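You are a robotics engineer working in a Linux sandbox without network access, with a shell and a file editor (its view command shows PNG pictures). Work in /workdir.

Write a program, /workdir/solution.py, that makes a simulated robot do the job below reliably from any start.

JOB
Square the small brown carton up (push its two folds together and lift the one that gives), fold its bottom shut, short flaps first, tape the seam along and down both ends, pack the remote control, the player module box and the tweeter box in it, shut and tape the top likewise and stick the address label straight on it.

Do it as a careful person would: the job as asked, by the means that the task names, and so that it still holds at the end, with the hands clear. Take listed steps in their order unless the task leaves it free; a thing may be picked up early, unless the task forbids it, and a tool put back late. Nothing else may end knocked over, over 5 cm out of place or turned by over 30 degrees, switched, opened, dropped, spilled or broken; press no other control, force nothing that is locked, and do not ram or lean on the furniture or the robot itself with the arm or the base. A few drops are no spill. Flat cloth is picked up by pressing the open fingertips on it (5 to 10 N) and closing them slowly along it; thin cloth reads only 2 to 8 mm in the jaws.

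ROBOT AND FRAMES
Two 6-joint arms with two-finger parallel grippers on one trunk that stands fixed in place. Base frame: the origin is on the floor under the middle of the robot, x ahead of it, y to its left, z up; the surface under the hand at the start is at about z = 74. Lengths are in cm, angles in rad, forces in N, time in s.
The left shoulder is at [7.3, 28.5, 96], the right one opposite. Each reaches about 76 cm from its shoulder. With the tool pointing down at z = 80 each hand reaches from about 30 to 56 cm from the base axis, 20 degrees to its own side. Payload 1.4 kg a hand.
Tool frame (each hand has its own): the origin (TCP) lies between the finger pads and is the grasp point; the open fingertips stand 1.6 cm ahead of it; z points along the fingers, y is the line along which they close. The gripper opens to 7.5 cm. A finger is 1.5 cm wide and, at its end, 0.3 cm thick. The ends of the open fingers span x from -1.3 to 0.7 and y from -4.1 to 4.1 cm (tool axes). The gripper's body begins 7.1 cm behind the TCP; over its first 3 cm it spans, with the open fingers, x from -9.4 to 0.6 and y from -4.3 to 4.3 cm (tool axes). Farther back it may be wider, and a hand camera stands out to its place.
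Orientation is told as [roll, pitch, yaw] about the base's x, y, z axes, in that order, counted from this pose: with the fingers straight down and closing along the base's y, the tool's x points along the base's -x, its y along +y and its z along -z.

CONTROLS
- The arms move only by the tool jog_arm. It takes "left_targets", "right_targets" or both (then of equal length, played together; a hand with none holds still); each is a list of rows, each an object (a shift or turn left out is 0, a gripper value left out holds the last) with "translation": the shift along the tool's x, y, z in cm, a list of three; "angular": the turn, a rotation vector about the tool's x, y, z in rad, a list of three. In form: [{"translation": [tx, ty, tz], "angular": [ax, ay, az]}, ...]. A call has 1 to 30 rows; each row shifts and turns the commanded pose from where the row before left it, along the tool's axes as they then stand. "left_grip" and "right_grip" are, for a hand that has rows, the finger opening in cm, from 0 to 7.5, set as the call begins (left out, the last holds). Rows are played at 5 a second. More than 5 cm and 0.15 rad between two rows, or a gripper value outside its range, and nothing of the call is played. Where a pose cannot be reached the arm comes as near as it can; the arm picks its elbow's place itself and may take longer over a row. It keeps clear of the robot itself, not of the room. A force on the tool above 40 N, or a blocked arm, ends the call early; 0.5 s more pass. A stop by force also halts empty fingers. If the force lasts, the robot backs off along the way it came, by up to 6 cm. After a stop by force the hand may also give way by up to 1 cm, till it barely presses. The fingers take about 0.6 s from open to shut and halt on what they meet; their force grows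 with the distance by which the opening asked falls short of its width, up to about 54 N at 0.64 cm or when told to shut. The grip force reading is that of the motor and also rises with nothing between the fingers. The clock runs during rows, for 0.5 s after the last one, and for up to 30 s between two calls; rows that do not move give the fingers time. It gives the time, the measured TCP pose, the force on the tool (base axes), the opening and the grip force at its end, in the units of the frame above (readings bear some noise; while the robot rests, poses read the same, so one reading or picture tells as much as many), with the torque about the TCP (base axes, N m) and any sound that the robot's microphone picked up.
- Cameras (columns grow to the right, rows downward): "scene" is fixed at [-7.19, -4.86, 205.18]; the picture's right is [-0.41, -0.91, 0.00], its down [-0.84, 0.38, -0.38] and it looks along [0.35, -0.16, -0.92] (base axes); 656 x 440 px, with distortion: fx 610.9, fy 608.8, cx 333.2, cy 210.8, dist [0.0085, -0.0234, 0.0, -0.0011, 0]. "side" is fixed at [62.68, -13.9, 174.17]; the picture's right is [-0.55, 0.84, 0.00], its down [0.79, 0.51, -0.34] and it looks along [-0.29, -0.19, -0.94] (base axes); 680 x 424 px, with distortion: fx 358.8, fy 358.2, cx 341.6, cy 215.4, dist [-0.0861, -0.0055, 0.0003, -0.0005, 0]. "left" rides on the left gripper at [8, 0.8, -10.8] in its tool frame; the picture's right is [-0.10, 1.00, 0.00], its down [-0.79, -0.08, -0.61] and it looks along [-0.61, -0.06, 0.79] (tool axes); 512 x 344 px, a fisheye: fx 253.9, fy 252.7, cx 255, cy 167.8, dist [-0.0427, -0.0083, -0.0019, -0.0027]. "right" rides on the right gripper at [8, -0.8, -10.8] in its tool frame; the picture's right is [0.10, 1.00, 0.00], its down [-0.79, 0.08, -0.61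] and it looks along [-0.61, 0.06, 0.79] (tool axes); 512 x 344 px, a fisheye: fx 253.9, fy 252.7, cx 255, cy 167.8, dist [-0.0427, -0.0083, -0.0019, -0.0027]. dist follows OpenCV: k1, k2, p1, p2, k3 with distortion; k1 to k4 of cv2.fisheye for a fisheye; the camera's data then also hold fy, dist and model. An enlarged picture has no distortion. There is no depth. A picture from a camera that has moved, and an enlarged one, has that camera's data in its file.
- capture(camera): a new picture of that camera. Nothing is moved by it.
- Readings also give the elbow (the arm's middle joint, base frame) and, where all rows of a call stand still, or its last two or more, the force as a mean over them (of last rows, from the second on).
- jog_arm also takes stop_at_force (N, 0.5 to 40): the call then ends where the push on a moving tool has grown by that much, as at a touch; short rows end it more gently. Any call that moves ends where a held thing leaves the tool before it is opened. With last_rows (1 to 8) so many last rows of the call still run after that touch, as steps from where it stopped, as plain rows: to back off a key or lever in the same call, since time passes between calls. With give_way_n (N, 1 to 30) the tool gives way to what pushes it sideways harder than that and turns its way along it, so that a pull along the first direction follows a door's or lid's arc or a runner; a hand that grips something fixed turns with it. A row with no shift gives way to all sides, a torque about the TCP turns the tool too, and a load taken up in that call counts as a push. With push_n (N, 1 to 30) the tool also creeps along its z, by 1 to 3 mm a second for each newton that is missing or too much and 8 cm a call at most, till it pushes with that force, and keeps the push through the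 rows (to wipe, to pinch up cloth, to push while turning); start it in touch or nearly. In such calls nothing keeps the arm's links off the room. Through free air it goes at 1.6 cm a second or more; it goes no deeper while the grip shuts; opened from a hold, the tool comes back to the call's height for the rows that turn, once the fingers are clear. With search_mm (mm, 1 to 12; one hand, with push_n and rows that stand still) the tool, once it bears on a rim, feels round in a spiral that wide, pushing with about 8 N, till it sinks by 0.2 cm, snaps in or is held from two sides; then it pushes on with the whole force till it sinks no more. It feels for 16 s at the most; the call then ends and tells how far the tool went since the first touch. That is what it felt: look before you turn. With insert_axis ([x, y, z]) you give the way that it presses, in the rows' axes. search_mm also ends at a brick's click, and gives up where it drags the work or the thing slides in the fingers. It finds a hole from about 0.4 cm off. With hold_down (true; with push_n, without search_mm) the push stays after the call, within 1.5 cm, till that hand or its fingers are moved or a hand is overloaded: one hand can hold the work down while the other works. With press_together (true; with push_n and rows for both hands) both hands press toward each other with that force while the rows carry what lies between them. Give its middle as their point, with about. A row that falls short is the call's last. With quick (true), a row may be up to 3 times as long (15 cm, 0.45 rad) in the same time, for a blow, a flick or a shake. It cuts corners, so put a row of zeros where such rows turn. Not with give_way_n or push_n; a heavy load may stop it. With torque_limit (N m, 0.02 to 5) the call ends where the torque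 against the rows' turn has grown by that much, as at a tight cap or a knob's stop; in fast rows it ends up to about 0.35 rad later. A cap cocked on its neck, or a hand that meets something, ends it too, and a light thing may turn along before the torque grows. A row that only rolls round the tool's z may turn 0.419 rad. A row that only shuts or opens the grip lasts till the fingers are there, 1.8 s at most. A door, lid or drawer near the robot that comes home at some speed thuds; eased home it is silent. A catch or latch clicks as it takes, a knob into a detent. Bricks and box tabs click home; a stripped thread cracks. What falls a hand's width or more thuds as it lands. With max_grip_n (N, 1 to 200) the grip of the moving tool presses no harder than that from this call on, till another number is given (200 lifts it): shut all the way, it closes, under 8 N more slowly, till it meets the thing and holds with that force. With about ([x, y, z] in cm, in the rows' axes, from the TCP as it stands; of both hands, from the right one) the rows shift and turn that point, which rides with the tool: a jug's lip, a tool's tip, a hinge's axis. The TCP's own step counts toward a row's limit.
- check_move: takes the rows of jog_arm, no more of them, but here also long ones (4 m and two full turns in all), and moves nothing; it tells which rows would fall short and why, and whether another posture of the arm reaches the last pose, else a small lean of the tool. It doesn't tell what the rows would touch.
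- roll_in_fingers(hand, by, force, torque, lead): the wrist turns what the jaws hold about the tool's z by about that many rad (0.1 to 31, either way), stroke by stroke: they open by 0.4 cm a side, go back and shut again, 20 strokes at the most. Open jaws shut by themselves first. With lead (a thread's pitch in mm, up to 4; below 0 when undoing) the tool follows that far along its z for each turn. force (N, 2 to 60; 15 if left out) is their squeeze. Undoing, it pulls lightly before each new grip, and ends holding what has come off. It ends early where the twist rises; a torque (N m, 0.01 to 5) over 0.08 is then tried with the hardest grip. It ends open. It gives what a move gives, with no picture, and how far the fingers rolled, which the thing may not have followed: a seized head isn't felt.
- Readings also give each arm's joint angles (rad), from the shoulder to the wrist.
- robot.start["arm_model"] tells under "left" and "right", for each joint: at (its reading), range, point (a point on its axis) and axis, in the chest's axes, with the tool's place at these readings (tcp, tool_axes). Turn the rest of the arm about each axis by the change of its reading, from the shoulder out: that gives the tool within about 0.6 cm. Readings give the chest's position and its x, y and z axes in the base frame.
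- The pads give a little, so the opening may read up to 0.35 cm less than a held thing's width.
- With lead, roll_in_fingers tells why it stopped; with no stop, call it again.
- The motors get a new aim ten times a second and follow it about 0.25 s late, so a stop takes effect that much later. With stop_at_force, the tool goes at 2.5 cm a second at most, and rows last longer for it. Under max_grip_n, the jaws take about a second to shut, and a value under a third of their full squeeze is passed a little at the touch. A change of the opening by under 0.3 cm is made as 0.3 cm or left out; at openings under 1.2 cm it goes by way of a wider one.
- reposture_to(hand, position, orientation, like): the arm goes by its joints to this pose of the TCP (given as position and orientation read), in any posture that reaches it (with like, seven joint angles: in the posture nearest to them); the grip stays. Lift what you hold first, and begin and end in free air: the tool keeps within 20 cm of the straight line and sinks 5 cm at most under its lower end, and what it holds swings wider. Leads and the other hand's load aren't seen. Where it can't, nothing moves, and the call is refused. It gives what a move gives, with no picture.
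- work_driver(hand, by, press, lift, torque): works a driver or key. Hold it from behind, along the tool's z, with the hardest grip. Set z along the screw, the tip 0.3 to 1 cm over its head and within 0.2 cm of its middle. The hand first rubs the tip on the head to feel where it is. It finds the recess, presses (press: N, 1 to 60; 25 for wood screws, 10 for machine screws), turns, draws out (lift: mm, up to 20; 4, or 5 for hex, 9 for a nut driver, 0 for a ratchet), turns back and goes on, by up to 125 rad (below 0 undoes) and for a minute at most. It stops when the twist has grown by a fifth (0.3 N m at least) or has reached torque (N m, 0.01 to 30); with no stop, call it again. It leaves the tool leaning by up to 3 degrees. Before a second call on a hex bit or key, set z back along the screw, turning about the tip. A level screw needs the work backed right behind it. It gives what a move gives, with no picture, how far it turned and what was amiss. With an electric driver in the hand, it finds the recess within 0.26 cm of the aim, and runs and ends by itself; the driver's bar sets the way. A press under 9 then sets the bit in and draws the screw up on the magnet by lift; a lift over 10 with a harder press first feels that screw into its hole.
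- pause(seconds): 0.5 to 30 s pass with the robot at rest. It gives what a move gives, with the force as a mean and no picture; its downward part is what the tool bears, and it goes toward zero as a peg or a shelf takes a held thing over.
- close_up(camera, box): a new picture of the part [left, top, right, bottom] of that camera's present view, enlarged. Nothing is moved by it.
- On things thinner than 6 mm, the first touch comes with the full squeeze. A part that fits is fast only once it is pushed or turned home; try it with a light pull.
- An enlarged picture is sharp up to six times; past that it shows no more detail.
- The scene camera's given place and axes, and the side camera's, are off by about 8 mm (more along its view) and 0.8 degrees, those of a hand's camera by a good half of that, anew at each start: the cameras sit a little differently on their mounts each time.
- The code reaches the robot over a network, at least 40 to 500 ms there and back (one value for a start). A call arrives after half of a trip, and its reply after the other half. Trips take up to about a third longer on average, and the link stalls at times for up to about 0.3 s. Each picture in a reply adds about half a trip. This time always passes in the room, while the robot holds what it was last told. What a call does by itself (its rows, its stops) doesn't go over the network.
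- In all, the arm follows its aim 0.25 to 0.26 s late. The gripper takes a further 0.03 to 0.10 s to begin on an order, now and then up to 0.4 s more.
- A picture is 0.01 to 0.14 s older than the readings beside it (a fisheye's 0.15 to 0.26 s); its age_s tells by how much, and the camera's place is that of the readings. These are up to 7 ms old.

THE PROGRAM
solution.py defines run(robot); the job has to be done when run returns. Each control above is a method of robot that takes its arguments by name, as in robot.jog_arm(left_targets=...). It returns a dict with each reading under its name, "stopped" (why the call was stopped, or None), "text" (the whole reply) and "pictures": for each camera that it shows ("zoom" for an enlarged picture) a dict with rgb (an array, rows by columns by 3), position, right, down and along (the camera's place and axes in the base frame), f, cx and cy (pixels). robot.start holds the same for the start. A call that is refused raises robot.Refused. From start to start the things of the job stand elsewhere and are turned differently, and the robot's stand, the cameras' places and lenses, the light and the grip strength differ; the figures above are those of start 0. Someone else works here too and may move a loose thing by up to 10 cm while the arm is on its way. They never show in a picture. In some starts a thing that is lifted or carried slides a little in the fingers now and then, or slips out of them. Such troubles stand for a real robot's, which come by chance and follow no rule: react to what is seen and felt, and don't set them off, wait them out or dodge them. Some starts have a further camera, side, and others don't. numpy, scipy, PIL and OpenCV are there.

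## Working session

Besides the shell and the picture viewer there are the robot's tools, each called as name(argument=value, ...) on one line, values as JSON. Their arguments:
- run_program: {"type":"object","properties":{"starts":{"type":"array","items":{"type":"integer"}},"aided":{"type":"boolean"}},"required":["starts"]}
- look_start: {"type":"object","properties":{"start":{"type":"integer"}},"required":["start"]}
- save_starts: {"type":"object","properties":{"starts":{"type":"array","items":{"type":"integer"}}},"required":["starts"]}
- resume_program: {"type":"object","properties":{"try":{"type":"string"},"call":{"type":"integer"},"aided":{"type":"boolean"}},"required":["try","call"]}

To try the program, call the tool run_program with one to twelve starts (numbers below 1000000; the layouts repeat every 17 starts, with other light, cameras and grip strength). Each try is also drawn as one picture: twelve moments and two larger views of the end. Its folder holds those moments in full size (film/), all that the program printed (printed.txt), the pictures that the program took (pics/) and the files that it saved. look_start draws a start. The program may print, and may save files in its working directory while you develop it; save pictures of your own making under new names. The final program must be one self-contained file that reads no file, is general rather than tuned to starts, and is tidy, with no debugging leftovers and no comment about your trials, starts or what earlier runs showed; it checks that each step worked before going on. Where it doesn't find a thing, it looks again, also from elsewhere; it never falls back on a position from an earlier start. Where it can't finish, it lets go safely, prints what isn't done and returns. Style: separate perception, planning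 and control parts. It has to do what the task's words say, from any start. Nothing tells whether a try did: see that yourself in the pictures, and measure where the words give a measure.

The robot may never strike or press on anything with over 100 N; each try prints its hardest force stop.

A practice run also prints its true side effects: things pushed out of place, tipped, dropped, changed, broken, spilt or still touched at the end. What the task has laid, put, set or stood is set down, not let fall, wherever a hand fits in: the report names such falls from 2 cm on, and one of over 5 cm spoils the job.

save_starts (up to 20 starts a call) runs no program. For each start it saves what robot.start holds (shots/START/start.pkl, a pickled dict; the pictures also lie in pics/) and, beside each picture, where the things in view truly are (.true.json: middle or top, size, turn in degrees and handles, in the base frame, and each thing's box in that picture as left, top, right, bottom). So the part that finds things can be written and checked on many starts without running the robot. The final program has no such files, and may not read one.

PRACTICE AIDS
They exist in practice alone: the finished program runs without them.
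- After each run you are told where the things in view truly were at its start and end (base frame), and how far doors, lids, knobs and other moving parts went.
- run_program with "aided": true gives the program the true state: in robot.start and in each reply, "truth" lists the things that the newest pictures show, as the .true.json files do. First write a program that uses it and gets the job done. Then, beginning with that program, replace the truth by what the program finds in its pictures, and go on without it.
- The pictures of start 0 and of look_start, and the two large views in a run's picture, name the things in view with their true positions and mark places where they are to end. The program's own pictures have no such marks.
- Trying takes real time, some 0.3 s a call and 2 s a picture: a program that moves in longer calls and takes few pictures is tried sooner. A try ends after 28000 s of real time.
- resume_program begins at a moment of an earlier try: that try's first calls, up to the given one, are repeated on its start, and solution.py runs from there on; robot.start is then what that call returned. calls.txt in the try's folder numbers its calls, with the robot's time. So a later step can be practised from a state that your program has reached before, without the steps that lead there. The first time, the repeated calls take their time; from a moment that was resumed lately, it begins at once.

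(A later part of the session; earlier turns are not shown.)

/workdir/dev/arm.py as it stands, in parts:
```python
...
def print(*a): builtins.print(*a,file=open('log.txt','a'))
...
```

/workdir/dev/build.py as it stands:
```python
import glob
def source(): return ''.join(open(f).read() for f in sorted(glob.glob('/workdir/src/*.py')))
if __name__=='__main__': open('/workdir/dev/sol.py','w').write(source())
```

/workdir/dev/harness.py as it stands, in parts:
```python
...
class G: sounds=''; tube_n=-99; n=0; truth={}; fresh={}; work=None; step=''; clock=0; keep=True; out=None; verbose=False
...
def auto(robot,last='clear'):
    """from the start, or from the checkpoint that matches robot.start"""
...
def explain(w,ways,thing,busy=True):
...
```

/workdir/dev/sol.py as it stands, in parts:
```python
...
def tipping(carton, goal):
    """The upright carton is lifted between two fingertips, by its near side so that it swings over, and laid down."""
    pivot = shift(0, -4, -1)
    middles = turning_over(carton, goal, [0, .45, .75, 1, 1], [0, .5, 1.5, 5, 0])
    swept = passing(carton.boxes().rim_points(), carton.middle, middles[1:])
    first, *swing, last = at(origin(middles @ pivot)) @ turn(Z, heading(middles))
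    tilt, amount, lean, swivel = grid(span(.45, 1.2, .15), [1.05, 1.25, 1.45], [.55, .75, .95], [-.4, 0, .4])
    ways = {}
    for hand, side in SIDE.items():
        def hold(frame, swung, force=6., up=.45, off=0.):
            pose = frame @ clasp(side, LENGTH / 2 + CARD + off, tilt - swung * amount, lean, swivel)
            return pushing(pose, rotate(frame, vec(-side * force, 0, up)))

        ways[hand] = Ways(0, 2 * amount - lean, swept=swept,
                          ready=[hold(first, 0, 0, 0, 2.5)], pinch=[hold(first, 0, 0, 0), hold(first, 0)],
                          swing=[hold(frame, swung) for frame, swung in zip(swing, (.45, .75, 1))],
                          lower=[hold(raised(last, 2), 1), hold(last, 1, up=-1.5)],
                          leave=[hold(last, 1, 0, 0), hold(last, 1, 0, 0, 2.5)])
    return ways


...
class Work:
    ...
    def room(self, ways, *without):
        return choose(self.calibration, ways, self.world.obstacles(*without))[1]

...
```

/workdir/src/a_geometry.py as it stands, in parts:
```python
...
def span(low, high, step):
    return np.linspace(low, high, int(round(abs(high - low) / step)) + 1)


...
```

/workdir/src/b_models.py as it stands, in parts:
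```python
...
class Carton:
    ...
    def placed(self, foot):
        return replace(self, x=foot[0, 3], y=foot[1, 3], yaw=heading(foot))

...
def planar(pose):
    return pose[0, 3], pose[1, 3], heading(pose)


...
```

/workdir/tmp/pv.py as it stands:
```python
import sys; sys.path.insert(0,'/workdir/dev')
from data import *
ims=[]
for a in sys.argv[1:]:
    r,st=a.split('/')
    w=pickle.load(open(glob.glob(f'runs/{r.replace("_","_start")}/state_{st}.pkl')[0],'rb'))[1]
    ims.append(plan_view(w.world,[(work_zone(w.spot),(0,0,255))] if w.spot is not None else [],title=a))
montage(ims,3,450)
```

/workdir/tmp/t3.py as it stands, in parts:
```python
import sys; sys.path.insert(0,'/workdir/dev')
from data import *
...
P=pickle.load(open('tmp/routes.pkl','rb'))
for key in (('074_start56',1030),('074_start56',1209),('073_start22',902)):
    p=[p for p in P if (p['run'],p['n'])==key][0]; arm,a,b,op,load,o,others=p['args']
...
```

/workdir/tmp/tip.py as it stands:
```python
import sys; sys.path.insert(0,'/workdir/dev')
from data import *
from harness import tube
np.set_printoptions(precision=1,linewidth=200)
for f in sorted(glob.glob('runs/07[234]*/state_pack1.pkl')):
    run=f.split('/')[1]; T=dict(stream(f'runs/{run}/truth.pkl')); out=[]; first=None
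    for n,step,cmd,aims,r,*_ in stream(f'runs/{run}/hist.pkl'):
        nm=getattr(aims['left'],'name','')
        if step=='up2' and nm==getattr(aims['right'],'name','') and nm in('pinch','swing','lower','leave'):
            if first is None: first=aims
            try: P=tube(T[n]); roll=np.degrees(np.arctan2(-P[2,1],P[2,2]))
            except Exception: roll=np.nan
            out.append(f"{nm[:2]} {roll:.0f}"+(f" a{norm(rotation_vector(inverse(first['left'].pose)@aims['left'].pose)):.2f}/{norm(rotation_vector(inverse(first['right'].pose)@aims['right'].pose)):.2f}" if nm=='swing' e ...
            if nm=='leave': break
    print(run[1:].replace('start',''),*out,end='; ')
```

```bash
cd /workdir && cat src/f_work.py src/h_run.py
```

```text
# =============================================================================
# The job: seeing, planning and moving put together
# =============================================================================

class Work:
    def __init__(self, robot):
        self.calibration = Calibration()
        self.arms = Arms(robot, self.calibration)
        self.eyes = Eyes(robot, self.arms, self.calibration)
        self.world = World()
        self.spot = self.bed = self.gun_home = self.gun_stand = self.label_hold = None
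        self.outcomes, self.immovable = [], set()

    def choose(self, ways, *without):
        """The numbers of the best ways, and their room. A single hand also keeps clear of the other one."""
        others = None if len(ways) == 2 else self.arms.balls(OTHER[next(iter(ways))])
        return choose(self.calibration, ways, self.world.obstacles(*without), others)

    def room(self, ways, *without):
        return choose(self.calibration, ways, self.world.obstacles(*without))[1]

    def plan(self, ways):
        """The stages of the best ways to work on the carton."""
        return chosen(ways, self.choose(ways, 'carton')[0])

    def approach(self, name, *plans, busy=False, enough=1.):
        """Take the hands to where the first plan with enough room begins, and see that the thing is still there.

        Returns the plan's stages. A hand that has no part in it makes way, unless it is busy.
        """
        def made(plan):
            return plan(self.world.carton if name == 'carton' else self.world.places[name])

        for _ in range(5):
            rated = []
            for plan in plans:
                ways = made(plan)
                rated.append((*(self.choose(ways, name) if busy else choose(self.calibration, ways, self.world.obstacles(name))), plan))
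                if rated[-1][1] > enough:
                    break
            numbers, room, plan = max(rated, key=lambda rating: rating[1])
            ways, before = made(plan), self.world.place(name)
            if room < .5 and not busy and not self.arms.loads and make_way(self, name, ways):
                continue
            if room < -1.5:
                raise Trouble(f'the hands have no room at the {name}')
            self.go_to(ways, numbers, busy)
            self.look(name, stay=busy)
            apart, turned = distance(before, self.world.place(name))
            if apart < 2.5 and turned < .25:
                stages = chosen(made(plan), numbers)
                if apart + 10 * turned > .7:
                    self.arms.move(stages['ready'])
                return stages
        raise Trouble(f'the {name} does not stay in its place')

    def go_to(self, ways, numbers, busy=False):
        """Take the hands to the first poses of these ways."""
        goals = {hand: ways[hand].poses[number, 0] for hand, number in numbers.items()}
        grips = {hand: ways[hand].opening for hand in ways if hand not in self.arms.loads}
        if len(ways) == 1 and not busy:
            (hand, number), = numbers.items()
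            arm = self.calibration.arm(hand)
            joints, swept = arm.solve(ways[hand].poses[number])[0], np.tile(np.pad(ways[hand].swept[::7], [(0, 0), (0, 1)]), 2)
            for coming in (joints[:1], np.linspace(self.arms.joints(hand), joints[0], 6)):
                needed = np.vstack([*arm.balls(np.vstack([coming, joints]), WIDE_OPEN), swept])
                if ball_gaps(self.arms.balls(OTHER[hand]), needed).min() < 6 + len(coming):
                    goals[OTHER[hand]] = self.view(OTHER[hand], origin(goals[hand]), 38, others=needed + [0, 0, 0, 4 + len(coming)] * 2)
                if self.routes(goals, grips):
                    break
        self.travel(goals, grips)

    def play(self, stages, **paces):
        for name, pace in paces.items():
            self.arms.move(stages[name], pace)

    def release(self, hand, place, opening):
        """Open the jaws, and note where their load is left."""
        name = self.arms.loads.pop(hand).name
        self.world.held.discard(name)
        self.world.places[name] = place
        self.arms.aims[hand] = Aim(self.arms.aims[hand].pose)
        self.arms.grip({hand: opening})

    def regard(self, hand):
        """See how its load now lies in a hand."""
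        load = self.arms.loads[hand]
        load.pose = fit_held(load.name, load.pose, *self.eyes.take(hand), self.calibration)
        return load

    def routes(self, goals, grips):
        """Clear routes of the hands to poses: one move for both if they can go together, else one for each, or none."""
        arms, obstacles = self.arms, self.world.obstacles()
        openings = {hand: max(arms.opening(hand), grips.get(hand, 0)) for hand in HANDS}

        def balls(hand, joints):
            return self.calibration.arm(hand).balls(joints, openings[hand], arms.load_balls(hand))

        def routed(hand, others):
            arm = self.calibration.arm(hand)
            goal = np.clip(arm.solve(goals[hand])[0], JOINT_LOW, JOINT_HIGH)
            return route(arm, arms.joints(hand), goal, openings[hand], arms.load_balls(hand), obstacles, balls(OTHER[hand], others))

        for first in goals:
            second = OTHER[first]
            routes = {first: routed(first, arms.joints(second))}
            if routes[first] is not None and second in goals:
                routes[second] = routed(second, routes[first][-1])
            if any(way is None for way in routes.values()):
                continue
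            if second in goals:
                together = in_step(routes)
                gaps = ball_gaps(*(balls(hand, np.linspace(way[:-1], way[1:], 20)) for hand, way in together.items())).min(-1)
                if gaps.min() > min(3, gaps[0, 0] - .3, gaps[-1, -1] - .3):
                    return [{hand: way[1:] for hand, way in together.items()}]
                if ball_gaps(balls(first, routes[first][-1]), balls(second, routes[second][0])).min() < min(2, gaps[-1, -1] - .3):
                    continue
            return [{hand: way[1:]} for hand, way in routes.items()]
        return []

    def travel(self, goals, grips=None):
        """Take the hands through free air to poses."""
        grips = grips or {}
        moves = self.routes(goals, grips)
        if not moves:
            raise Trouble('there is no clear way for the hands')
        for ways in moves:
            self.arms.follow(ways, .55 if self.arms.loads.keys() & ways else 1., {hand: grips[hand] for hand in grips.keys() & ways})

    def view(self, hand, target, far, liking=lambda joints: 0, others=None):
        """A pose from which the hand's camera sees a point, clear of other balls or else of the other arm."""
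        poses = viewing(target, far * np.array([.9, 1.05, 1.2, 1.5, 2]), span(.6, 1.5, .15),
                        bearing(hand, target) + span(-1.4, 1.4, .35), span(-1, 1, .5))
        joints = self.calibration.arm(hand).solve(poses)[0]
        eyes, screens = apply(poses, Calibration.LENS), self.world.obstacles('carton') + TRUNK
        hidden = np.mean([screens.hide(target + vec(aside, 0, 8), eyes) for aside in (-5, 0, 5)], 0)
        remote = np.maximum(norm(eyes - target) / far - 1.2, 0)
        ways = Ways(WIDE_OPEN, liking(joints) - stride(joints, self.arms.joints(hand)) / 80 - 6 * hidden - 12 * remote,
                    load=self.arms.load_balls(hand), slack=np.full(HAND_BALLS, -2.), look=[poses])
        others = self.arms.balls(OTHER[hand]) if others is None else others
        return poses[choose(self.calibration, {hand: ways}, self.world.obstacles(), others)[0][hand]]

    def look_around(self, targets=None, far=38):
        """Pictures from all cameras, with those of the hands on a point each, by default on either side of the table."""
        targets = targets or {LEFT: apply(self.world.table, vec(20, 22)), RIGHT: apply(self.world.table, vec(88, 22))}
        left, arm = self.view(LEFT, targets[LEFT], far, others=np.array([[30, -50, 105, 22.] * 2])), self.calibration.arm(LEFT)
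        right = self.view(RIGHT, targets[RIGHT], far, others=arm.balls(arm.solve(left)[0], WIDE_OPEN))
        self.travel({LEFT: left, RIGHT: right})
        return self.eyes.take(*HANDS, *self.eyes.fixed)

    def peer(self, target, direction):
        """Pictures of a point, with the right hand's camera in this direction from it."""
        def liking(joints):
            return 15 * unit(apply(tool_pose(RIGHT, joints), Calibration.LENS) - target) @ unit(direction)

        self.travel({RIGHT: self.view(RIGHT, target, 30, liking)})
        return self.eyes.watch(target, 25)

    def watch(self, name):
        middle = origin(self.world.carton.middle if name == 'carton' else self.world.places[name])
        return self.eyes.watch(middle, 25 if name == 'carton' else 20)

    def sight(self, name, pictures, within=NEARBY):
        return recognise(self.world, name, pictures, self.calibration, within)

    def glance(self, name, within=NEARBY):
        return self.sight(name, self.watch(name), within)

    def review(self):
        """See whether any of the loose things has been moved."""
        pictures = self.eyes.take(*self.eyes.fixed)
        for name in (GUN, *GOODS):
            if name in self.world.places.keys() - self.world.held:
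                self.sight(name, pictures)

    def look(self, name, stay=False):
        """See where a thing is now. Unless the hands have to stay, they look from elsewhere if need be."""
        if self.glance(name) or stay:
            return
        pictures = self.look_around(dict.fromkeys(HANDS, origin(self.world.place(name))), 32)
        if not self.sight(name, pictures):
            self.world.lost |= {name} & {GUN, *GOODS}
            self.seek(name, pictures)

    def seek(self, name, pictures):
        """Find a thing anywhere on the table, in these pictures or in further ones from other places."""
        tries = [{hand: apply(self.world.table, vec(52 + SIDE[hand] * aside, deep)) for hand in HANDS}
                 for aside, deep in ((25, 30), (10, 18), (40, 12))]
        if not self.sight(name, pictures, ANYWHERE) and not any(self.sight(name, self.look_around(targets, 32), ANYWHERE) for targets in tries):
            raise Trouble(f'the {name} is nowhere to be seen')

    def foresee(self, *outcomes):
        """Note the states in which the next moves may leave the carton, the intended one first."""
        self.outcomes = outcomes

    def judge(self):
        """See which of the foreseen states the carton is in, and return the pictures that show it."""
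        world, outcomes = self.world, self.outcomes or [self.world.carton]
        world.carton, target = outcomes[0], origin(outcomes[0].middle)
        pictures = self.eyes.watch(target, 25)
        for attempt in range(3):
            if attempt == 2:
                pictures = self.look_around(dict.fromkeys(HANDS, target))
            carton, estimate = find_carton(world, outcomes, pictures, self.calibration, (0, NEARBY + 4, ANYWHERE)[attempt])
            if estimate.support > .45 - .05 * attempt:
                world.carton, self.calibration.errors, self.outcomes = carton, estimate.errors, []
                return pictures
        raise Trouble('the carton is not as expected')

    def expect(self, angles):
        """See where the carton is, now that these flaps are folded, and return the pictures that show it."""
        world = self.world
        world.carton, pictures = world.carton.folded(angles), self.watch('carton')
        if not recognise(world, 'carton', pictures, self.calibration):
            raise Trouble('the carton is not as expected')
        return pictures

    def check_flaps(self, angles):
        """See that the carton is in its place, with these flaps folded about so far, and return the angles that show."""
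        world, pictures = self.world, self.expect(angles)
        seen = read_flaps(world, pictures)
        if any(seen.flaps[flap] < min(angle, QUARTER) - .3 for flap, angle in angles.items()):
            world.carton = seen
            raise Trouble('a flap does not fold')
        return seen.flaps


# =============================================================================
# The job: its steps in their order
# =============================================================================

def stand_clear(work):
    work.look_around(dict.fromkeys(HANDS, origin(work.world.carton.top)))


STEPS = (('find the things', survey),
         ('make room', make_room),
         ('square the carton up', square_up),
         ('stand it bottom up', stand_up),
         ('shut the bottom and tape it from one end', seal),
         ('turn it end for end', turn_about),
         ('tape the bottom from the other end', seal),
         ('stand it on its bottom', stand_up),
         *((f'pack the {name}', partial(pack, name=name)) for name in BERTHS),
         ('shut the top and tape it from one end', seal),
         ('turn it end for end', turn_about),
         ('tape the top from the other end', seal),
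         ('stick the label on', stick_label),
         ('take the hands clear', stand_clear))
ATTEMPTS = 7


def persist(work, step):
    """Do a step; after trouble, let go and take it up again. Returns the last trouble if it cannot be done."""
    work.immovable = set()
    for _ in range(ATTEMPTS):
        try:
            work.review()
            if work.outcomes:
                work.judge()
            step(work)
            return None
        except Trouble as trouble:
            last = trouble
        for _ in range(3):
            with suppress(Trouble):
                let_go(work)
                break
    return last


def run(robot):
    work = Work(robot)
    for number, (_, step) in enumerate(STEPS):
        if trouble := persist(work, step):
            print(f'Stopped because {trouble}. Not done: ' + '; '.join(what for what, _ in STEPS[number:]) + '.')
            return
```

```bash
cd /workdir && python3 tmp/tip.py | tr ';' '\n' | cut -c1-120; cat dev/dry.sh; cat dev/all.sh
```

```text
72_16 pi 90 sw -3 a1.45/1.05 lo 0 le 0
 72_19 pi 90 sw -22 a1.45/1.05 lo -10 le 0
 72_20 pi 90 sw -16 a1.05/1.25 lo 0 le 0
 72_22 pi 90 sw -6 a1.45/1.05 lo 0 le 0
 72_26 pi 90 sw -24 a1.45/1.05 lo -19 le 0
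 72_30 pi 90 sw -7 a1.45/1.05 lo 0 le 0
 72_34 pi 90 sw -10 a1.25/1.25 lo 0 le 0
 72_48 pi 90 sw 0 a1.45/1.05 lo 0 le 0
 72_6 pi 90 sw -29 a1.25/1.25 lo -22 le 0
 72_8 pi 90 sw 6 a1.45/1.05 lo 0 le 0
 73_20 pi 90 sw -17 a1.05/1.25 lo 0 le 0
 73_22 pi 89 sw -1 a1.45/1.05 lo 0 le 0
 73_24 pi 90 sw -8 a1.45/1.05 lo 0 le 0
 73_30 pi 90 sw -27 a1.45/1.05 lo -13 le 0
 73_51 pi 90 sw -10 a1.45/1.25 lo 0 le 0
 73_53 pi 90 sw -32 a1.45/1.05 lo -30 le 0
 73_58 pi nan sw nan a1.45/1.05 lo nan le nan
 73_60 pi 89 sw -16 a1.45/1.05 lo 0 le 0
 73_61 pi 90 sw -29 a1.45/1.05 lo -17 le 0
 73_65 pi 90 sw -26 a1.45/1.05 lo -14 le 0
 74_51 pi 90 sw -13 a1.25/1.25 lo 0 le 0
 74_52 pi 90 sw -25 a1.45/1.05 lo -19 le 0
 74_54 pi 89 sw -12 a1.25/1.25 lo 0 le 0
 74_56 pi 90 sw -7 a1.45/1.05 lo 0 le 0
 74_58 pi 90 sw 49 a1.45/1.05 lo 82 le 90
 74_59 pi 90 sw -8 a1.45/1.05 lo 0 le 0
 74_64 pi 90 sw -11 a1.45/1.05 lo 0 le 0
 74_65 pi 90 sw -24 a1.45/1.05 lo -17 le 0
 74_66 pi 90 sw -1 a1.16/1.16 lo 0 le 0
 74_67 pi 90 sw -34 a1.45/1.05 lo -33 le 0
 
#!/bin/bash
cd /workdir; python3 dev/build.py && python3 dev/fake.py ${@:-0} 2>&1 | egrep -v "^[0-9]+ (F |fit|see)" | tail -${N:-4} | cut -c1-200
#!/bin/bash
cd /workdir; python3 dev/build.py
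(python3 dev/fake.py 0 1 2 3 4 5 6 7 > tmp/all_a.txt 2>&1 &  python3 dev/fake.py 8 9 10 11 12 13 14 15 16 > tmp/all_b.txt 2>&1; wait)
cat tmp/all_a.txt tmp/all_b.txt | egrep "${1:-FAIL|TROUB|^--|== end|Err|tight|siding}" | sed -E 's/^[0-9]+ //; s/tight //; s/carto //' | cut -c1-130 | uniq | tr '\n' ';' | sed 's/;--/\n/g'
```

```bash
cd /workdir && (dev/dry.sh 16 2>&1 | tail -30)
```

```text
321 == seal4 t=845 cpu=109
347 == label t=932 cpu=116
366 == clear t=985 cpu=118
367 == end t=987 cpu=118
```

```bash
cd /workdir && cat dev/harness.py; ls runs/074_start15 runs/074_start66
```

```text
"""dev wrapper: logging, truth, checkpoints"""
import sys,pickle,time,os,traceback,builtins; sys.dont_write_bytecode=True
import sol; from sol import *
np.set_printoptions(precision=1,suppress=True,linewidth=250)
D=np.radians; DEG=np.degrees
class G: sounds=''; tube_n=-99; n=0; truth={}; fresh={}; work=None; step=''; clock=0; keep=True; out=None; verbose=False
def log(*a):
    s=' '.join(f'{x:.2f}' if isinstance(x,(float,np.floating)) else str(x) for x in a)
    s=' '.join(s.replace('[ ','[').replace('[ ','[').replace(' ]',']').replace('. ',' ').replace('.]',']').split())
    builtins.print(f'{G.n} {s}',file=G.out or open('log.txt','a'))
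def walls():
    F=G.fresh
    if 'C right wall' in F and 'C left wall' in F: G.truth.update(F); G.tube_n=G.n
class Proxy:
    def __init__(s,robot): s.r=robot; s.start=robot.start; s.Refused=robot.Refused; s.note(robot.start)
    def __getstate__(s): return {'r':None}
    def note(s,r):
        G.clock=r.get('clock',G.clock)
        if r.get('truth'): G.fresh={t['name'].replace('small brown carton','C').strip():t for t in r.get('truth',[])}; G.truth.update({k:t for k,t in G.fresh.items() if k not in('C right wall','C left wall')}); walls()
    def call(s,name,k):
        G.n+=1; r=getattr(s.r,name)(**k); s.note(r)
        extra=[l.split('(the readings')[0].replace('the arm would meet','meets').replace('stopped in row','stop') for l in r.get('text','').splitlines() if l.strip() and not l.startswith(('clock','left_','right_','chest','left joints','right joints','truth','truly','head pan','stops so far'))]
        extra=[l for l in extra if 'stops so far' not in l]
        if len(extra)==1 and extra[0].startswith('heard') and set(extra[0][7:].split(', '))<={'rip','snap'}: G.sounds+=''.join(w[0] for w in extra[0][7:].split(', '))+'.'; extra=[]
        if extra and name not in('capture','close_up'): log('TEXT',' / '.join(extra).replace(' hand out of reach, approached as far as the arm can','').replace('; the commanded pose is now the measured one','')[:130])
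        if name=='jog_arm':
            a=G.work.arms; pickle.dump((G.n,G.step,dict(a.commands),dict(a.aims),{k:v for k,v in r.items() if k not in('pictures','text','truth')},list(a.loads),[h for h in HANDS if h+'_targets' in k]),open('hist.pkl','ab')); pickle.dump((G.n,G.fresh),open('truth.pkl','ab'))
        return r
    def jog_arm(s,**k): return s.call('jog_arm',k)
    def capture(s,**k): return s.call('capture',k)
    def close_up(s,**k): return s.call('close_up',k)
    def check_move(s,**k): return s.call('check_move',k)
_pic=Eyes._picture
def _picture(self,camera,data):
    p=_pic(self,camera,data); p.n=G.n
    if G.keep:
        d=dict(data); d['rgb']=cv2.imencode('.png',data['rgb'])[1]
        pickle.dump(dict(n=G.n,step=G.step,camera=camera,data=d,readings={k:v for k,v in self.arms.readings.items() if k not in('pictures','text','truth')},loads=dict(p.loads),bent=p.joints,truth=dict(G.truth),fresh=list(G.fresh)),open('obs.pkl','ab'))
    return p
Eyes._picture=_picture
TN={'tape gun':('red tape gun',0,2),'label':('address label',90,1),'remote control':('remote control',90,1),'player module box':('player module box',0,1),'tweeter box':('tweeter box',0,.5)}
def angles():
    nm=lambda k:''.join('K' if w=='back' else w[0].upper() if i==0 else w[0] for i,w in enumerate(k.split()[1:3]))
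    return ' '.join(f"{nm(k)}{t['now']:.0f}" for k,t in sorted(G.fresh.items()) if 'now' in t and k.startswith('C ') and abs(t['now'])>2.5 and abs(t['now']-90)>1.5 and 'back wall' not in k and 'left wall' not in k and not('wall' in k and abs(t['now']-91)<2))
def tube(T=None):
    T=T or G.truth; c=lambda k:np.array(T['C '+k]['centre'])
    u=unit(c('right wall')-c('left wall')); w=-unit(np.array(T['C right wall']['axis'])); n=unit(np.cross(u,w)); P=at((c('right wall')+c('left wall'))/2); P[:3,:3]=np.column_stack([np.cross(w,n),w,n]); return P
def safe(default):
    def deco(f):
        def g(*a,**k):
            try: return f(*a,**k)
            except Exception as e: log('DEVERR',f.__name__,repr(e)[:60]); return default
        return g
    return deco
@safe(np.zeros(3))
def off(world,name,place=None):
    P=world.place(name) if place is None else place
    if name=='carton' and G.n-G.tube_n<4: T=tube(); c,a,per=origin(T),heading(T),1
    elif name in TN and TN[name][0] in G.truth: t=G.truth[TN[name][0]]; c,a,per=np.array(t['centre']),D(t['yaw']+TN[name][1]),TN[name][2]
    else: return np.zeros(3)
    return np.r_[(origin(P)-c)[:2],DEG(wrap(heading(P)-a,per*np.pi))]
_rec=sol.recognise; _fc=sol.find_carton
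def _recognise(world,name,pictures,cal,within=0):
    old=world.places.get(name); lost=name in world.lost; ok=_rec(world,name,pictures,cal,within)
    if name!='carton':
        e=off(world,name) if ok else None; moved=ok and old is not None and distance(old,world.places[name])[0]>2.5; rev=sys._getframe(2).f_code.co_name=='review'
        if (not ok and within and not rev) or (ok and (norm(e[:2])>(1.5 if rev else .8) or abs(e[2])>(12 if rev else 5) or G.verbose or moved or lost)): log('see',name[:5],'r'*rev+'L'*lost+'*'*(within>99)+(f' moved{distance(old,world.places[name])[0]:.0f}' if moved else '')+(f' rest{rest_of(name,world.places[name])}' if ok and lost else ''),e)
    return ok
def _find_carton(world,states,pictures,cal,anywhere=False):
    c,e=_fc(world,states,pictures,cal,anywhere); o=off(world,'carton',c.foot)
    if G.keep: pickle.dump((G.n,G.step,[getattr(p,'n',0) for p in pictures],states[0],anywhere,world,cal,c,e.support,o),open('fits.pkl','ab'))
    if G.judging is not None: G.judging.append(round(float(e.support),2))
    elif e.support<.43 or norm(o[:2])>.7 or abs(o[2])>2.5 or G.verbose: log('fit','*'*bool(anywhere),''.join(p.camera[:2] for p in pictures),e.support,o,f'sh{DEG(c.shear):.0f}',*([DEG(c.flaps[:4]).round()] if max(c.flaps[:4])>.1 else []))
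    return c,e
sol.recognise=_recognise; sol.find_carton=_find_carton
@safe(None)
def report(name,hands=HANDS):
    a=G.work.arms; R=attitude(G.work.world.carton.foot)
    if G.tube_n==G.n: T=tube(); s=[origin(T)-TABLE_Z*Z,f'y{DEG(heading(T)):.0f} r{DEG(np.arctan2(-T[2,1],T[2,2])):.0f}']
    else: s=[]
    log(name,*s,angles(),*[x for h in hands for x in (h[0],rotate(inverse(R),apply(a.pose(h),TIP)-apply(a.aims[h].pose,TIP)))])
class Stage(dict): pass
_chosen=sol.chosen; _move=Arms.move
def chosen_(ways,numbers):
    out={}
    for name,st in _chosen(ways,numbers).items():
        out[name]=st
        for aims in st.values():
            for a in aims: a.name=name
    return out
def displace_(stages,hand,motion):
    if norm(origin(motion@stages['ready'][hand][0].pose)-origin(stages['ready'][hand][0].pose))>.9: log('displace',origin(motion@stages['ready'][hand][0].pose)-origin(stages['ready'][hand][0].pose),DEG(heading(motion)))
    for name,ways in stages.items():
        ways[hand]=[replace(a,pose=motion@a.pose) for a in ways[hand]]
        for a in ways[hand]: a.name=name
sol.displace=displace_
def move_(self,ways,*a,**k):
    name=getattr(next(iter(ways.values()))[-1],'name','') if 'grips' not in k else 'grip'
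    n=max(map(len,ways.values()))
    if G.pushing: name='push%.1f'%norm(list(ways.values())[-1][-1].wrench[:3])
    if n>1 and G.step+'.'+name in G.split:
        for i in range(n-1): _move(self,{h:w[min(i,len(w)-1):][:1] for h,w in ways.items()},*a,**k); report(' .',ways)
        ways={h:w[-1:] for h,w in ways.items()}
    try: return _move(self,ways,*a,**k)
    finally:
        if name and (name in G.show or 'all' in G.show or G.step in G.show): report(name,ways)
        if getattr(G,'abort',0) and not getattr(G,'dry',0) and G.tube_n==G.n and G.step.startswith('seal') and name in('press','fold','roll','climb','ease','finish'):
            o=off(G.work.world,'carton')
            if norm(o[:2])>5 or abs(o[2])>20: raise RuntimeError('dev abort')
        if name and (name in G.snap or G.step+'.'+name in G.snap): G.work.watch('carton')
sol.chosen=chosen_; Arms.move=move_; G.show=G.snap=G.split=()
_push=Arms.push
def push_(self,ways,force):
    G.pushing=True
    try: return _push(self,ways,force)
    finally: G.pushing=False
Arms.push=push_; G.pushing=False
def mark(name):
    w=G.work; r=w.arms.readings; w.arms.readings={k:v for k,v in r.items() if k!='pictures'}
    pickle.dump((G.n,w,G.truth),open(f'state_{name}.pkl','wb')); log(f'== {name} t={G.clock:.0f} cpu={time.process_time():.0f}')
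def begin(robot,frm=None):
    p=Proxy(robot)
    if frm:
        G.n,w,t=pickle.load(open(f'/workdir/runs/{frm[0]}/state_{frm[1]}.pkl','rb')); G.truth={**t,**G.truth}; w.arms.robot=w.eyes.robot=p
        w.calibration.__dict__.setdefault('surveyed',w.calibration.errors); w.__dict__.setdefault('gun_home',w.world.places[GUN]); w.__dict__.setdefault('outcomes',[]); w.world.__dict__.setdefault('lost',set()); w.__dict__.setdefault('gun_stand',w.world.places[GUN]); w.__dict__.setdefault('immovable',set()); w.__dict__.setdefault('bed',None if w.spot is None else w.spot@shift(y=3))
        if getattr(G,'dry',0): robot.T=dict(w.arms.commands); robot.r.update(w.arms.readings); robot.r.pop('truth',0); robot.r['text']=''
    else: w=Work(p)
    G.work=w; G.robot=p; return w
NAMES='survey room square up1 seal1 about1 seal2 up2 pack1 pack2 pack3 seal3 about2 seal4 label clear'.split()
def steps(a='survey',b='clear'): return [(n,f) for n,(_,f) in list(zip(NAMES,sol.STEPS))[NAMES.index(a):NAMES.index(b)+1]]
def where(e): return ' '.join(f'{f.name}:{f.lineno}' for f in [f for f in traceback.extract_tb(e.__traceback__) if 'harness' not in f.filename][-6:])
def go(robot,steps,frm=None):
    try:
        w=begin(robot,frm)
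        for name,f in steps:
            G.step=name; mark(name)
            if name=='survey': f=sol.survey
            def g(w):
                try: f(w)
                except Trouble as e:
                    log('TROUBLE',str(e)[:18 if 'stopped' in str(e) else 60],where(e).split(' play')[0]); G.troubles+=1
                    if G.troubles>G.patience: raise RuntimeError('dev patience')
                    raise
            if persist(w,g): raise RuntimeError('gave up')
            if not getattr(G,'dry',0) and name not in('survey','room','clear','gun') and (G.sounds or 'done' in G.show): report('done '+G.sounds,()); G.sounds=''
        mark('end')
    except Exception as e:
        log('FAIL',type(e).__name__,str(e)[:150],where(e))
        mark('fail')
G.troubles=0; G.patience=3
_fh=sol.fit_held
def _fit_held(name,held,p,cal):
    r=_fh(name,held,p,cal); d=r@inverse(held); t=G.fresh.get(TN[name][0])
    e=origin(G.work.arms.pose(p.camera)@r@(GUN_LYING if name==GUN else shift(z=GOODS[name][0][2]/2)))-t['centre'] if t else np.zeros(3)
    if G.keep: pickle.dump((G.n,name,held,cal,r),open('held.pkl','ab'))
    if 'held' in G.show or norm(origin(d))>.7 or norm(rotation_vector(d))>.07 or norm(e)>.9: log('held',name[:4],origin(d)[::2],DEG(rotation_vector(d))[1].round(),e)
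    return r
sol.fit_held=_fit_held
_shut0=Arms.shut
def shut_(self,force,*o):
    r=_shut0(self,force,*o)
    if 'width' in G.show: log('width',*[self.opening(h) for h in o],*[self.readings.get(h+'_grip_force') for h in o])
    return r
Arms.shut=shut_
G.judging=None; _judge=Work.judge
def judge_(self):
    G.judging=j=[]; k=len(self.outcomes) or 1
    try: return _judge(self)
    finally:
        G.judging=None; e=off(self.world,'carton')
        if j and (len(j)>1 or max(j)<.47 or norm(e[:2])>.7 or abs(e[2])>2.5 or 'judge' in G.show): log('judge',*j,e)
Work.judge=judge_
from data import true_carton
np.set_printoptions(precision=1,suppress=True,linewidth=250)
_rf=sol.read_flaps
def rf_(world,pictures):
    c=_rf(world,pictures)
    t=safe(c)(true_carton)(G.fresh,c.yaw) if G.n-G.tube_n<1 else c
    if 'flaps' in G.show or max(abs(np.minimum(c.flaps[:4],1.57)-np.minimum(t.flaps[:4],1.57)))>.25 or max(abs(np.subtract(c.flaps,world.carton.flaps)))>.25: log('flaps',DEG(c.flaps[:4]).round(),'true',DEG(t.flaps[:4]).round())
    return c
sol.read_flaps=rf_
def spy(name):
    f=getattr(sol,name)
    def g(*a):
        r=f(*a); pickle.dump((G.n,name,[x for x in a[:-1]],[p.n for p in a[-1]],[p.pose for p in a[-1]],G.work.calibration,r),open('checks.pkl','ab'))
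        if name in G.show: log(name,r)
        return r
    setattr(sol,name,g)
spy('shows_tape'); spy('shows_packed')
_bp=sol.best_place; _choose=sol.choose
def choose_(cal,ways,o,others=None):
    r=_choose(cal,ways,o,others); G.room=r[1]; return r
sol.choose=choose_; _goto=Work.go_to
def goto_(self,ways,numbers,busy=False):
    r=_choose(self.calibration,ways,self.world.obstacles(G.thing),self.arms.balls(OTHER[next(iter(ways))]) if busy else None)[1]
    if r<G.tight: log('tight',G.step,G.thing[:5],list(next(iter(ways.values())).stages)[-2],r,explain(self,ways,G.thing,busy))
    return _goto(self,ways,numbers,busy)
Work.go_to=goto_; G.tight=.4; _appr=Work.approach
def appr_(self,name,*a,**k): G.thing=name; return _appr(self,name,*a,**k)
Work.approach=appr_; _sid=sol.siding
def sid_(cal,w,name,*a):
    t=time.process_time(); h,g=_sid(cal,w,name,*a); log('siding',name[:4],h[0],origin(w.places[name])[:2].round(),origin(g)[:2].round(),'%.0fs'%(time.process_time()-t)); return h,g
sol.siding=sid_
def auto(robot,last='clear'):
    """from the start, or from the checkpoint that matches robot.start"""
    import glob,re
    t=robot.start.get('clock',0)
    if t<1: return go(robot,steps('survey',last))
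    for f in sorted(glob.glob('/workdir/runs/*/log.txt'))[::-1][:150]:
        for n,name,tt in re.findall(r'^(\d+) == (\w+) t=(\d+)',open(f).read(),re.M):
            if abs(t-int(tt))<2.5 and name in NAMES:
                run=f.split('/')[-2]; r=pickle.load(open(f'/workdir/runs/{run}/state_{name}.pkl','rb'))[1].arms.readings
                if all(norm(np.subtract(r[h+'_position'],robot.start[h+'_position']))<.5 for h in HANDS): return go(robot,steps(name,last),frm=(run,name))
    log('FAIL no checkpoint',t)
def explain(w,ways,thing,busy=True):
    o=w.world.obstacles(thing); others=w.arms.balls(OTHER[next(iter(ways))]) if busy and len(ways)==1 else None
    n,room=_choose(w.calibration,ways,o,others); out=[]
    for h,k in n.items():
        W=ways[h]; arm=w.calibration.arm(h); q,r=arm.solve(W.poses[k]); B=arm.balls(q,W.opening,W.load,(1+FLEX)*deflection(h,q,W.wrenches[k]))
        names=[s for s,a in W.stages.items() for _ in a]
        for what,g in (('reach',r[:,None]),('self',clearances(B,Boxes(),None,W.slack)),('obst',clearances(B,o,None,W.slack)),('avoid',clearances(B,Boxes(),None,W.slack,W.avoid)),('other',clearances(B,Boxes(),others,W.slack))):
            if g.min()<room+.05: i,j=peak(-g); out.append(f'{h[0]}:{what}:{names[i]}{i}@{j}'+(f'/{ball_gaps(others,B[i,j:j+1]).argmin()}:{ball_gaps(others,B[i,j:j+1]).min():.1f}' if what=='other' else '')); break
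    return ' '.join(out) or 'pair/swept'
_fcar=sol.fit_carried
def fcar_(world,name,exp,pictures,cal):
    r=_fcar(world,name,exp,pictures,cal); t=G.fresh.get(TN[name][0]); I=inverse(world.carton.foot)
    a=rotate(I,origin(r)-origin(exp))[1]; b=rotate(I,t['centre']-origin(exp@GUN_LYING))[1] if t else 0
    if max(abs(a),abs(b))>.6: log('lineup',a,'true',b)
    return r
sol.fit_carried=fcar_
runs/074_start15:
calls.txt
checks.pkl
film
film.png
fits.pkl
held.pkl
hist.pkl
log.txt
obs.pkl
pics
printed.txt
solution.py
state_about1.pkl
state_fail.pkl
state_room.pkl
state_seal1.pkl
state_seal2.pkl
state_square.pkl
state_survey.pkl
state_up1.pkl
state_up2.pkl
truth.pkl

runs/074_start66:
calls.txt
checks.pkl
film
film.png
fits.pkl
held.pkl
hist.pkl
log.txt
obs.pkl
pics
printed.txt
solution.py
state_about1.pkl
state_about2.pkl
state_fail.pkl
state_pack1.pkl
state_pack2.pkl
state_pack3.pkl
state_room.pkl
state_seal1.pkl
state_seal2.pkl
state_seal3.pkl
state_square.pkl
state_survey.pkl
state_up1.pkl
state_up2.pkl
truth.pkl
```

```bash
cd /workdir && cut -c1-160 runs/074_start15/log.txt | egrep -v " (fit |held|done|lineup|displace|see )" | uniq -f1 | tail -22; echo; cut -c1-160 runs/074_start66/log.txt | egrep -v " (fit |held|done|lineup|displace|see )" | uniq -f1 | tail -32; python3 tmp/pv.py 074_15/up2 074_66/about2
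```

```text
374 == seal2 t=742 cpu=127
447 == up2 t=880 cpu=136
449 tight up2 carto lower -0.73 l:self:ready0@30
456 TEXT right: row 5 (row 5: meets the robot's body; short by 0.5 cm and 0.052 rad)
457 TEXT right: row 1 (row 1: meets the robot's body; short by 1.1 cm and 0.07 rad)
458 TEXT right: row 1 (row 1: meets the robot's body; short by 1.5 cm and 0.122 rad)
459 TEXT right: row 1 (row 1: meets the robot's body; short by 1.0 cm and 0.07 rad)
462 TEXT right: row 1 (row 1: meets the robot's body; short by 2.0 cm and 0.14 rad)
463 TEXT right: row 1 (row 1: meets the robot's body; short by 1.3 cm and 0.087 rad)
481 TEXT right: row 1 (row 1: meets the robot's body; short by 1.2 cm and 0.087 rad)
482 TEXT right: row 1 (row 1: meets the robot's body; short by 1.3 cm and 0.087 rad)
491 TROUBLE a hand does not reach its aim _jog:2424 _jog:2424 _jog:2424 _jog:2424 _jog:2421 _give_up:2429
501 tight up2 carto lower -0.33 r:self:pinch2@30
508 TEXT right: row 7 (row 7: meets the robot's body; short by 0.6 cm and 0.052 rad)
509 TEXT right: row 1 (row 1: meets the robot's body; short by 1.1 cm and 0.087 rad)
510 TEXT right: row 1 (row 1: meets the robot's body; short by 0.8 cm and 0.07 rad)
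543 TROUBLE a hand does not reach its aim _jog:2424 _jog:2424 _jog:2424 _jog:2424 _jog:2421 _give_up:2429
553 TROUBLE the hands have no room at the carton stand_up:2899 lay_down:2886 approach:2477
569 TEXT right: row 2 (row 2: joint 6 at its end (1 is at the shoulder); short by 1.0 cm and 0.052 rad)
571 TROUBLE the hands have no room at the carton stand_up:2899 lay_down:2886 approach:2477
577 FAIL RuntimeError dev patience persist:3284
577 == fail t=1047 cpu=144

0 == survey t=0 cpu=1
29 == room t=32 cpu=10
31 siding play r [30 -4] [-3 -75] 0s
53 siding twee l [42 -6] [39 12] 0s
71 siding remo r [37 -14] [54 -33] 0s
107 == square t=175 cpu=67
116 TEXT stop 6 (right hand): the force on the tool passed its limit at 40 N
138 == up1 t=219 cpu=70
170 == seal1 t=288 cpu=95
193 judge 0.41 0.41 [-0.3 -0.2 0.2]
299 TROUBLE a move was stopped play:2506 move:2277 _move:2354 _play:2395 _jog:2412 _give_up:2429
392 == about1 t=563 cpu=142
431 == seal2 t=615 cpu=149
506 == up2 t=717 cpu=161
538 judge 0.52 [-0.5 -0.5 0.4]
538 == pack1 t=764 cpu=164
592 == pack2 t=818 cpu=171
641 == pack3 t=868 cpu=177
663 siding twee l [39 12] [39 8] 1s
718 == seal3 t=948 cpu=193
867 == about2 t=1128 cpu=211
881 TROUBLE the hands have no room at the carton turn_about:2970 slide:2938 approach:2477
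911 FAIL RuntimeError dev patience persist:3284
911 == fail t=1167 cpu=215
```

View /workdir/tmp/a.png

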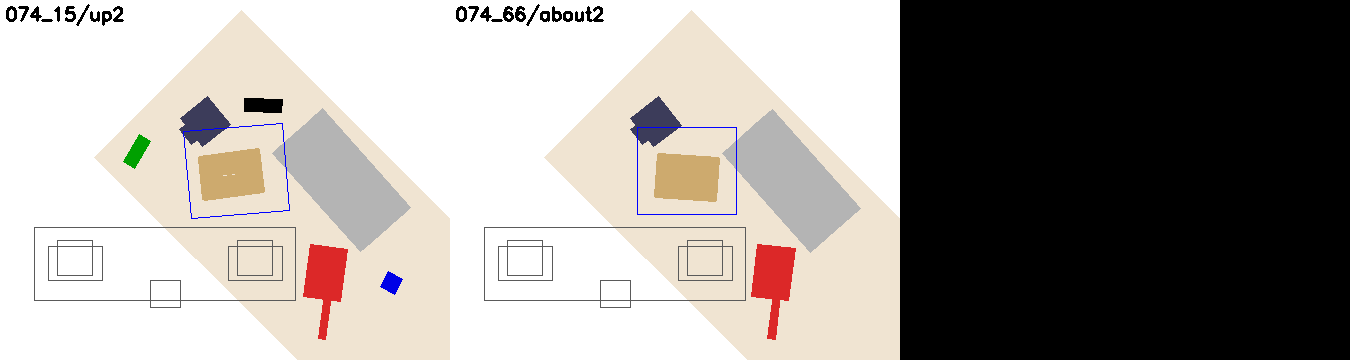

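```bash
cd /workdir && cat > tmp/t4.py <<'E'
import sys; sys.path.insert(0,'/workdir/dev')
from harness import *
import inspect
src=inspect.getsource(sol.tipping)
for run in ('074_start15','074_start66','074_start58','074_start56','074_start51'):
    n,w,T=pickle.load(open(f'runs/{run}/state_up2.pkl','rb')); G.work=w
    print(run,np.round(planar(w.spot),2),np.round(planar(w.world.carton.foot),2),np.round(planar(w.bed),2))
    for am in ('[1.05, 1.25, 1.45]','[.85]','[.65]','[.45]','[.2]'):
        ns=dict(vars(sol)); exec(src.replace('[1.05, 1.25, 1.45]',am).replace('span(.45, 1.2, .15)','span(0, 1.2, .15)'),ns)
        out=[]
        for c in (w.world.carton,w.world.carton.placed(w.spot)):
            W=ns['tipping'](c,w.bed); out+=[round(float(w.room(W,'carton')),1),explain(w,W,'carton')]
        print('  ',am,*out)
E
python3 tmp/t4.py
```

```text
074_start15 [ 34.  -24.   -1.5] [ 33.8 -22.1  -1.4] [ 34. -24.  -2.]
   [1.05, 1.25, 1.45] -0.5 l:self:ready0@30 1.9 l:self:ready0@30
   [.85] -0.5 l:reach:swing5@0 1.9 l:self:ready0@30
   [.65] 1.3 l:reach:swing5@0 1.9 l:self:ready0@30
   [.45] 1.8 pair/swept 2.1 pair/swept
   [.2] 1.8 pair/swept 2.1 pair/swept
074_start66 [ 34.  -24.   -1.6] [ 34.6 -23.1  -1.6] [ 34.  -24.   -2.1]
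   [1.05, 1.25, 1.45] 1.6 pair/swept 0.6 r:self:pinch2@30
   [.85] 1.6 pair/swept 1.3 r:self:ready0@30
   [.65] 1.6 pair/swept 1.8 pair/swept
   [.45] 1.6 pair/swept 1.8 pair/swept
   [.2] 1.6 pair/swept 1.8 pair/swept
074_start58 [ 36.  -20.   -1.4] [ 36.4 -19.8  -1.4] [ 39.  -19.5  -1.4]
   [1.05, 1.25, 1.45] 1.5 r:obst:leave9@34 1.5 r:obst:leave9@34
   [.85] 2.7 pair/swept 2.6 r:reach:ready0@0
   [.65] 2.7 pair/swept 2.7 pair/swept
   [.45] 2.7 pair/swept 2.7 pair/swept
   [.2] 2.7 pair/swept 2.7 pair/swept
074_start56 [38.  -6.  -1.4] [38.  -5.9 -1.4] [41.  -5.5 -1.4]
   [1.05, 1.25, 1.45] 0.5 r:obst:leave9@32 0.8 r:obst:leave9@32
   [.85] 1.3 r:reach:pinch1@0 1.7 r:reach:pinch1@0
   [.65] 2.9 r:reach:pinch1@0 3.0 pair/swept
   [.45] 3.0 pair/swept 3.0 pair/swept
   [.2] 3.0 pair/swept 3.0 pair/swept
074_start51 [ 42.  -16.   -1.7] [ 42.2 -14.2  -1.6] [ 45.  -16.3  -1.7]
   [1.05, 1.25, 1.45] 3.0 r:reach:pinch1@0 2.4 r:reach:pinch1@0
   [.85] 3.0 pair/swept 3.0 pair/swept
   [.65] 3.0 pair/swept 3.0 pair/swept
   [.45] 3.0 pair/swept 3.0 pair/swept
   [.2] 3.0 pair/swept 3.0 pair/swept
```

```bash
cd /workdir && cat dev/ed.py && grep -h "== up2" runs/074_start{15,58,67,66,56,51}/log.txt && cat > solution.py <<'E'
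import sys; sys.path.insert(0,'/workdir/dev')
from harness import *
import inspect
exec(inspect.getsource(sol.tipping).replace('[1.05, 1.25, 1.45]','[.6]').replace('span(.45, 1.2, .15)','span(.15, 1.2, .15)'),vars(sol))
G.abort=False; G.patience=2; G.tight=.3; G.show=('swing','lower','leave','pinch'); G.split=('up2.swing',)
def run(robot): auto(robot,'up2')
E
```

```text
def sub(f,a,b,c=1):
    f=f if '/' in f else __import__('glob').glob('/workdir/src/'+f+'*.py')[0]
    s=open(f).read(); assert a in s,(f,a); open(f,'w').write(s.replace(a,b) if c==0 else s.replace(a,b,c))
def cut(f,a,b,new):
    """replace from a up to (not including) b"""
    f=f if '/' in f else __import__('glob').glob('/workdir/src/'+f+'*.py')[0]
    s=open(f).read(); i=s.index(a); j=s.index(b,i+1) if b else len(s); open(f,'w').write(s[:i]+new+s[j:])
447 == up2 t=880 cpu=136
524 == up2 t=762 cpu=131
469 == up2 t=660 cpu=102
506 == up2 t=717 cpu=161
531 == up2 t=824 cpu=177
506 == up2 t=815 cpu=77
```

resume_program(try="074_start58", call=0, aided=true)

```text
refused: call: 1 to 1049 in that try
```

resume_program(try="074_start58", call=524, aided=true)

```text
start 58: the program ran to its end; ended at 822 s after 39 calls; force stops 0; side effects: none; picture: runs/075_start58/film.png
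truly, at the start (base frame, cm): small brown carton middle [23.8, -21.7, 74.2], turned -123.0 degrees; remote control middle [48.5, -17.2, 74.9], turned -143.0 degrees; small brown carton inside top [20.3, -19.4, 81.3], turned -123.0 degrees; player module box middle [49.4, 7.7, 75.4], turned -43.0 degrees; tweeter box middle [33.3, -6.3, 75.8], turned 35.0 degrees; address label middle [52.7, -6.1, 81.5], turned -136.0 degrees; small brown carton left top flap middle [32.2, -23.6, 74.8], turned to 0.0 degrees (shut 90.0, open 0.0); small brown carton front top flap middle [30.9, -26.3, 74.2], turned to 0.0 degrees (shut 90.0, open 0.0); carton leaflet middle [50.6, -45.7, 87.3], turned -127.0 degrees; small brown carton left bottom flap middle [18.8, -14.9, 74.8], turned to 0.0 degrees (shut 90.0, open 0.0); small brown carton left wall middle [25.5, -19.2, 74.8], turned to 2.0 degrees (shut 90.0, open 0.0); small brown carton back top flap middle [23.2, -38.0, 75.1], turned to 0.0 degrees (shut 90.0, open 0.0); small brown carton front bottom flap middle [16.8, -17.2, 74.2], turned to 0.0 degrees (shut 90.0, open 0.0); small brown carton back wall middle [16.2, -33.5, 75.1], turned to 178.0 degrees (shut 90.0, open 0.0); label feeder middle [55.0, -8.5, 77.7], turned -136.0 degrees; small brown carton back bottom flap middle [9.2, -28.9, 75.1], turned to 0.0 degrees (shut 90.0, open 0.0)
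truly, at the end (base frame, cm): small brown carton middle [28.2, -20.8, 79.0], turned 100.0 degrees; remote control middle [35.4, 3.1, 74.9], turned -79.0 degrees; small brown carton inside top [35.3, -19.5, 74.8], turned 100.0 degrees; player module box middle [49.4, 7.7, 75.4], turned -43.0 degrees; tweeter box middle [24.0, -65.1, 75.8], turned -32.0 degrees; address label middle [52.7, -6.1, 81.5], turned -136.0 degrees; small brown carton back top flap middle [42.3, -18.0, 87.4], turned to 0.6 degrees (shut 90.0, open 0.0); small brown carton right top flap middle [33.5, -9.4, 87.0], turned to 0.9 degrees (shut 90.0, open 0.0); small brown carton front top flap middle [28.2, -20.7, 87.4], turned to 0.6 degrees (shut 90.0, open 0.0); small brown carton back wall middle [42.3, -18.0, 79.0], turned to 90.8 degrees (shut 90.0, open 0.0); small brown carton left top flap middle [37.1, -29.3, 87.0], turned to 1.3 degrees (shut 90.0, open 0.0); small brown carton right wall middle [33.5, -9.4, 79.0], turned to 89.2 degrees (shut 90.0, open 0.0); small brown carton back bottom flap middle [38.8, -18.7, 74.2], turned to 90.3 degrees (shut 90.0, open 0.0); small brown carton right bottom flap middle [34.1, -12.9, 74.6], turned to 89.9 degrees (shut 90.0, open 0.0); small brown carton left wall middle [37.1, -29.4, 79.0], turned to 89.2 degrees (shut 90.0, open 0.0); label feeder middle [55.0, -8.5, 77.7], turned -136.0 degrees
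truly, parts that move: small brown carton left top flap turns from 90 (shut) to 0 (open) degrees: 0 at the start, 0 to 1.5 on the way, 1.3 at the end; small brown carton front top flap turns from 90 (shut) to 0 (open) degrees: 0 at the start, -3.3 to 6.7 on the way, 0.6 at the end; small brown carton left bottom flap turns from 90 (shut) to 0 (open) degrees: 0 at the start, -7.2 to 130.8 on the way, 89.9 at the end; small brown carton left wall turns from 90 (shut) to 0 (open) degrees: 2 at the start, 2 to 135 on the way, 89.2 at the end; small brown carton back top flap turns from 90 (shut) to 0 (open) degrees: 0 at the start, -13.7 to 2.1 on the way, 0.6 at the end; small brown carton front bottom flap turns from 90 (shut) to 0 (open) degrees: 0 at the start, -0.8 to 90.4 on the way, 90.3 at the end; small brown carton back wall turns from 90 (shut) to 0 (open) degrees: 178 at the start, 45 to 178 on the way, 90.8 at the end; small brown carton back bottom flap turns from 90 (shut) to 0 (open) degrees: 0 at the start, -10.6 to 90.4 on the way, 90.3 at the end
```

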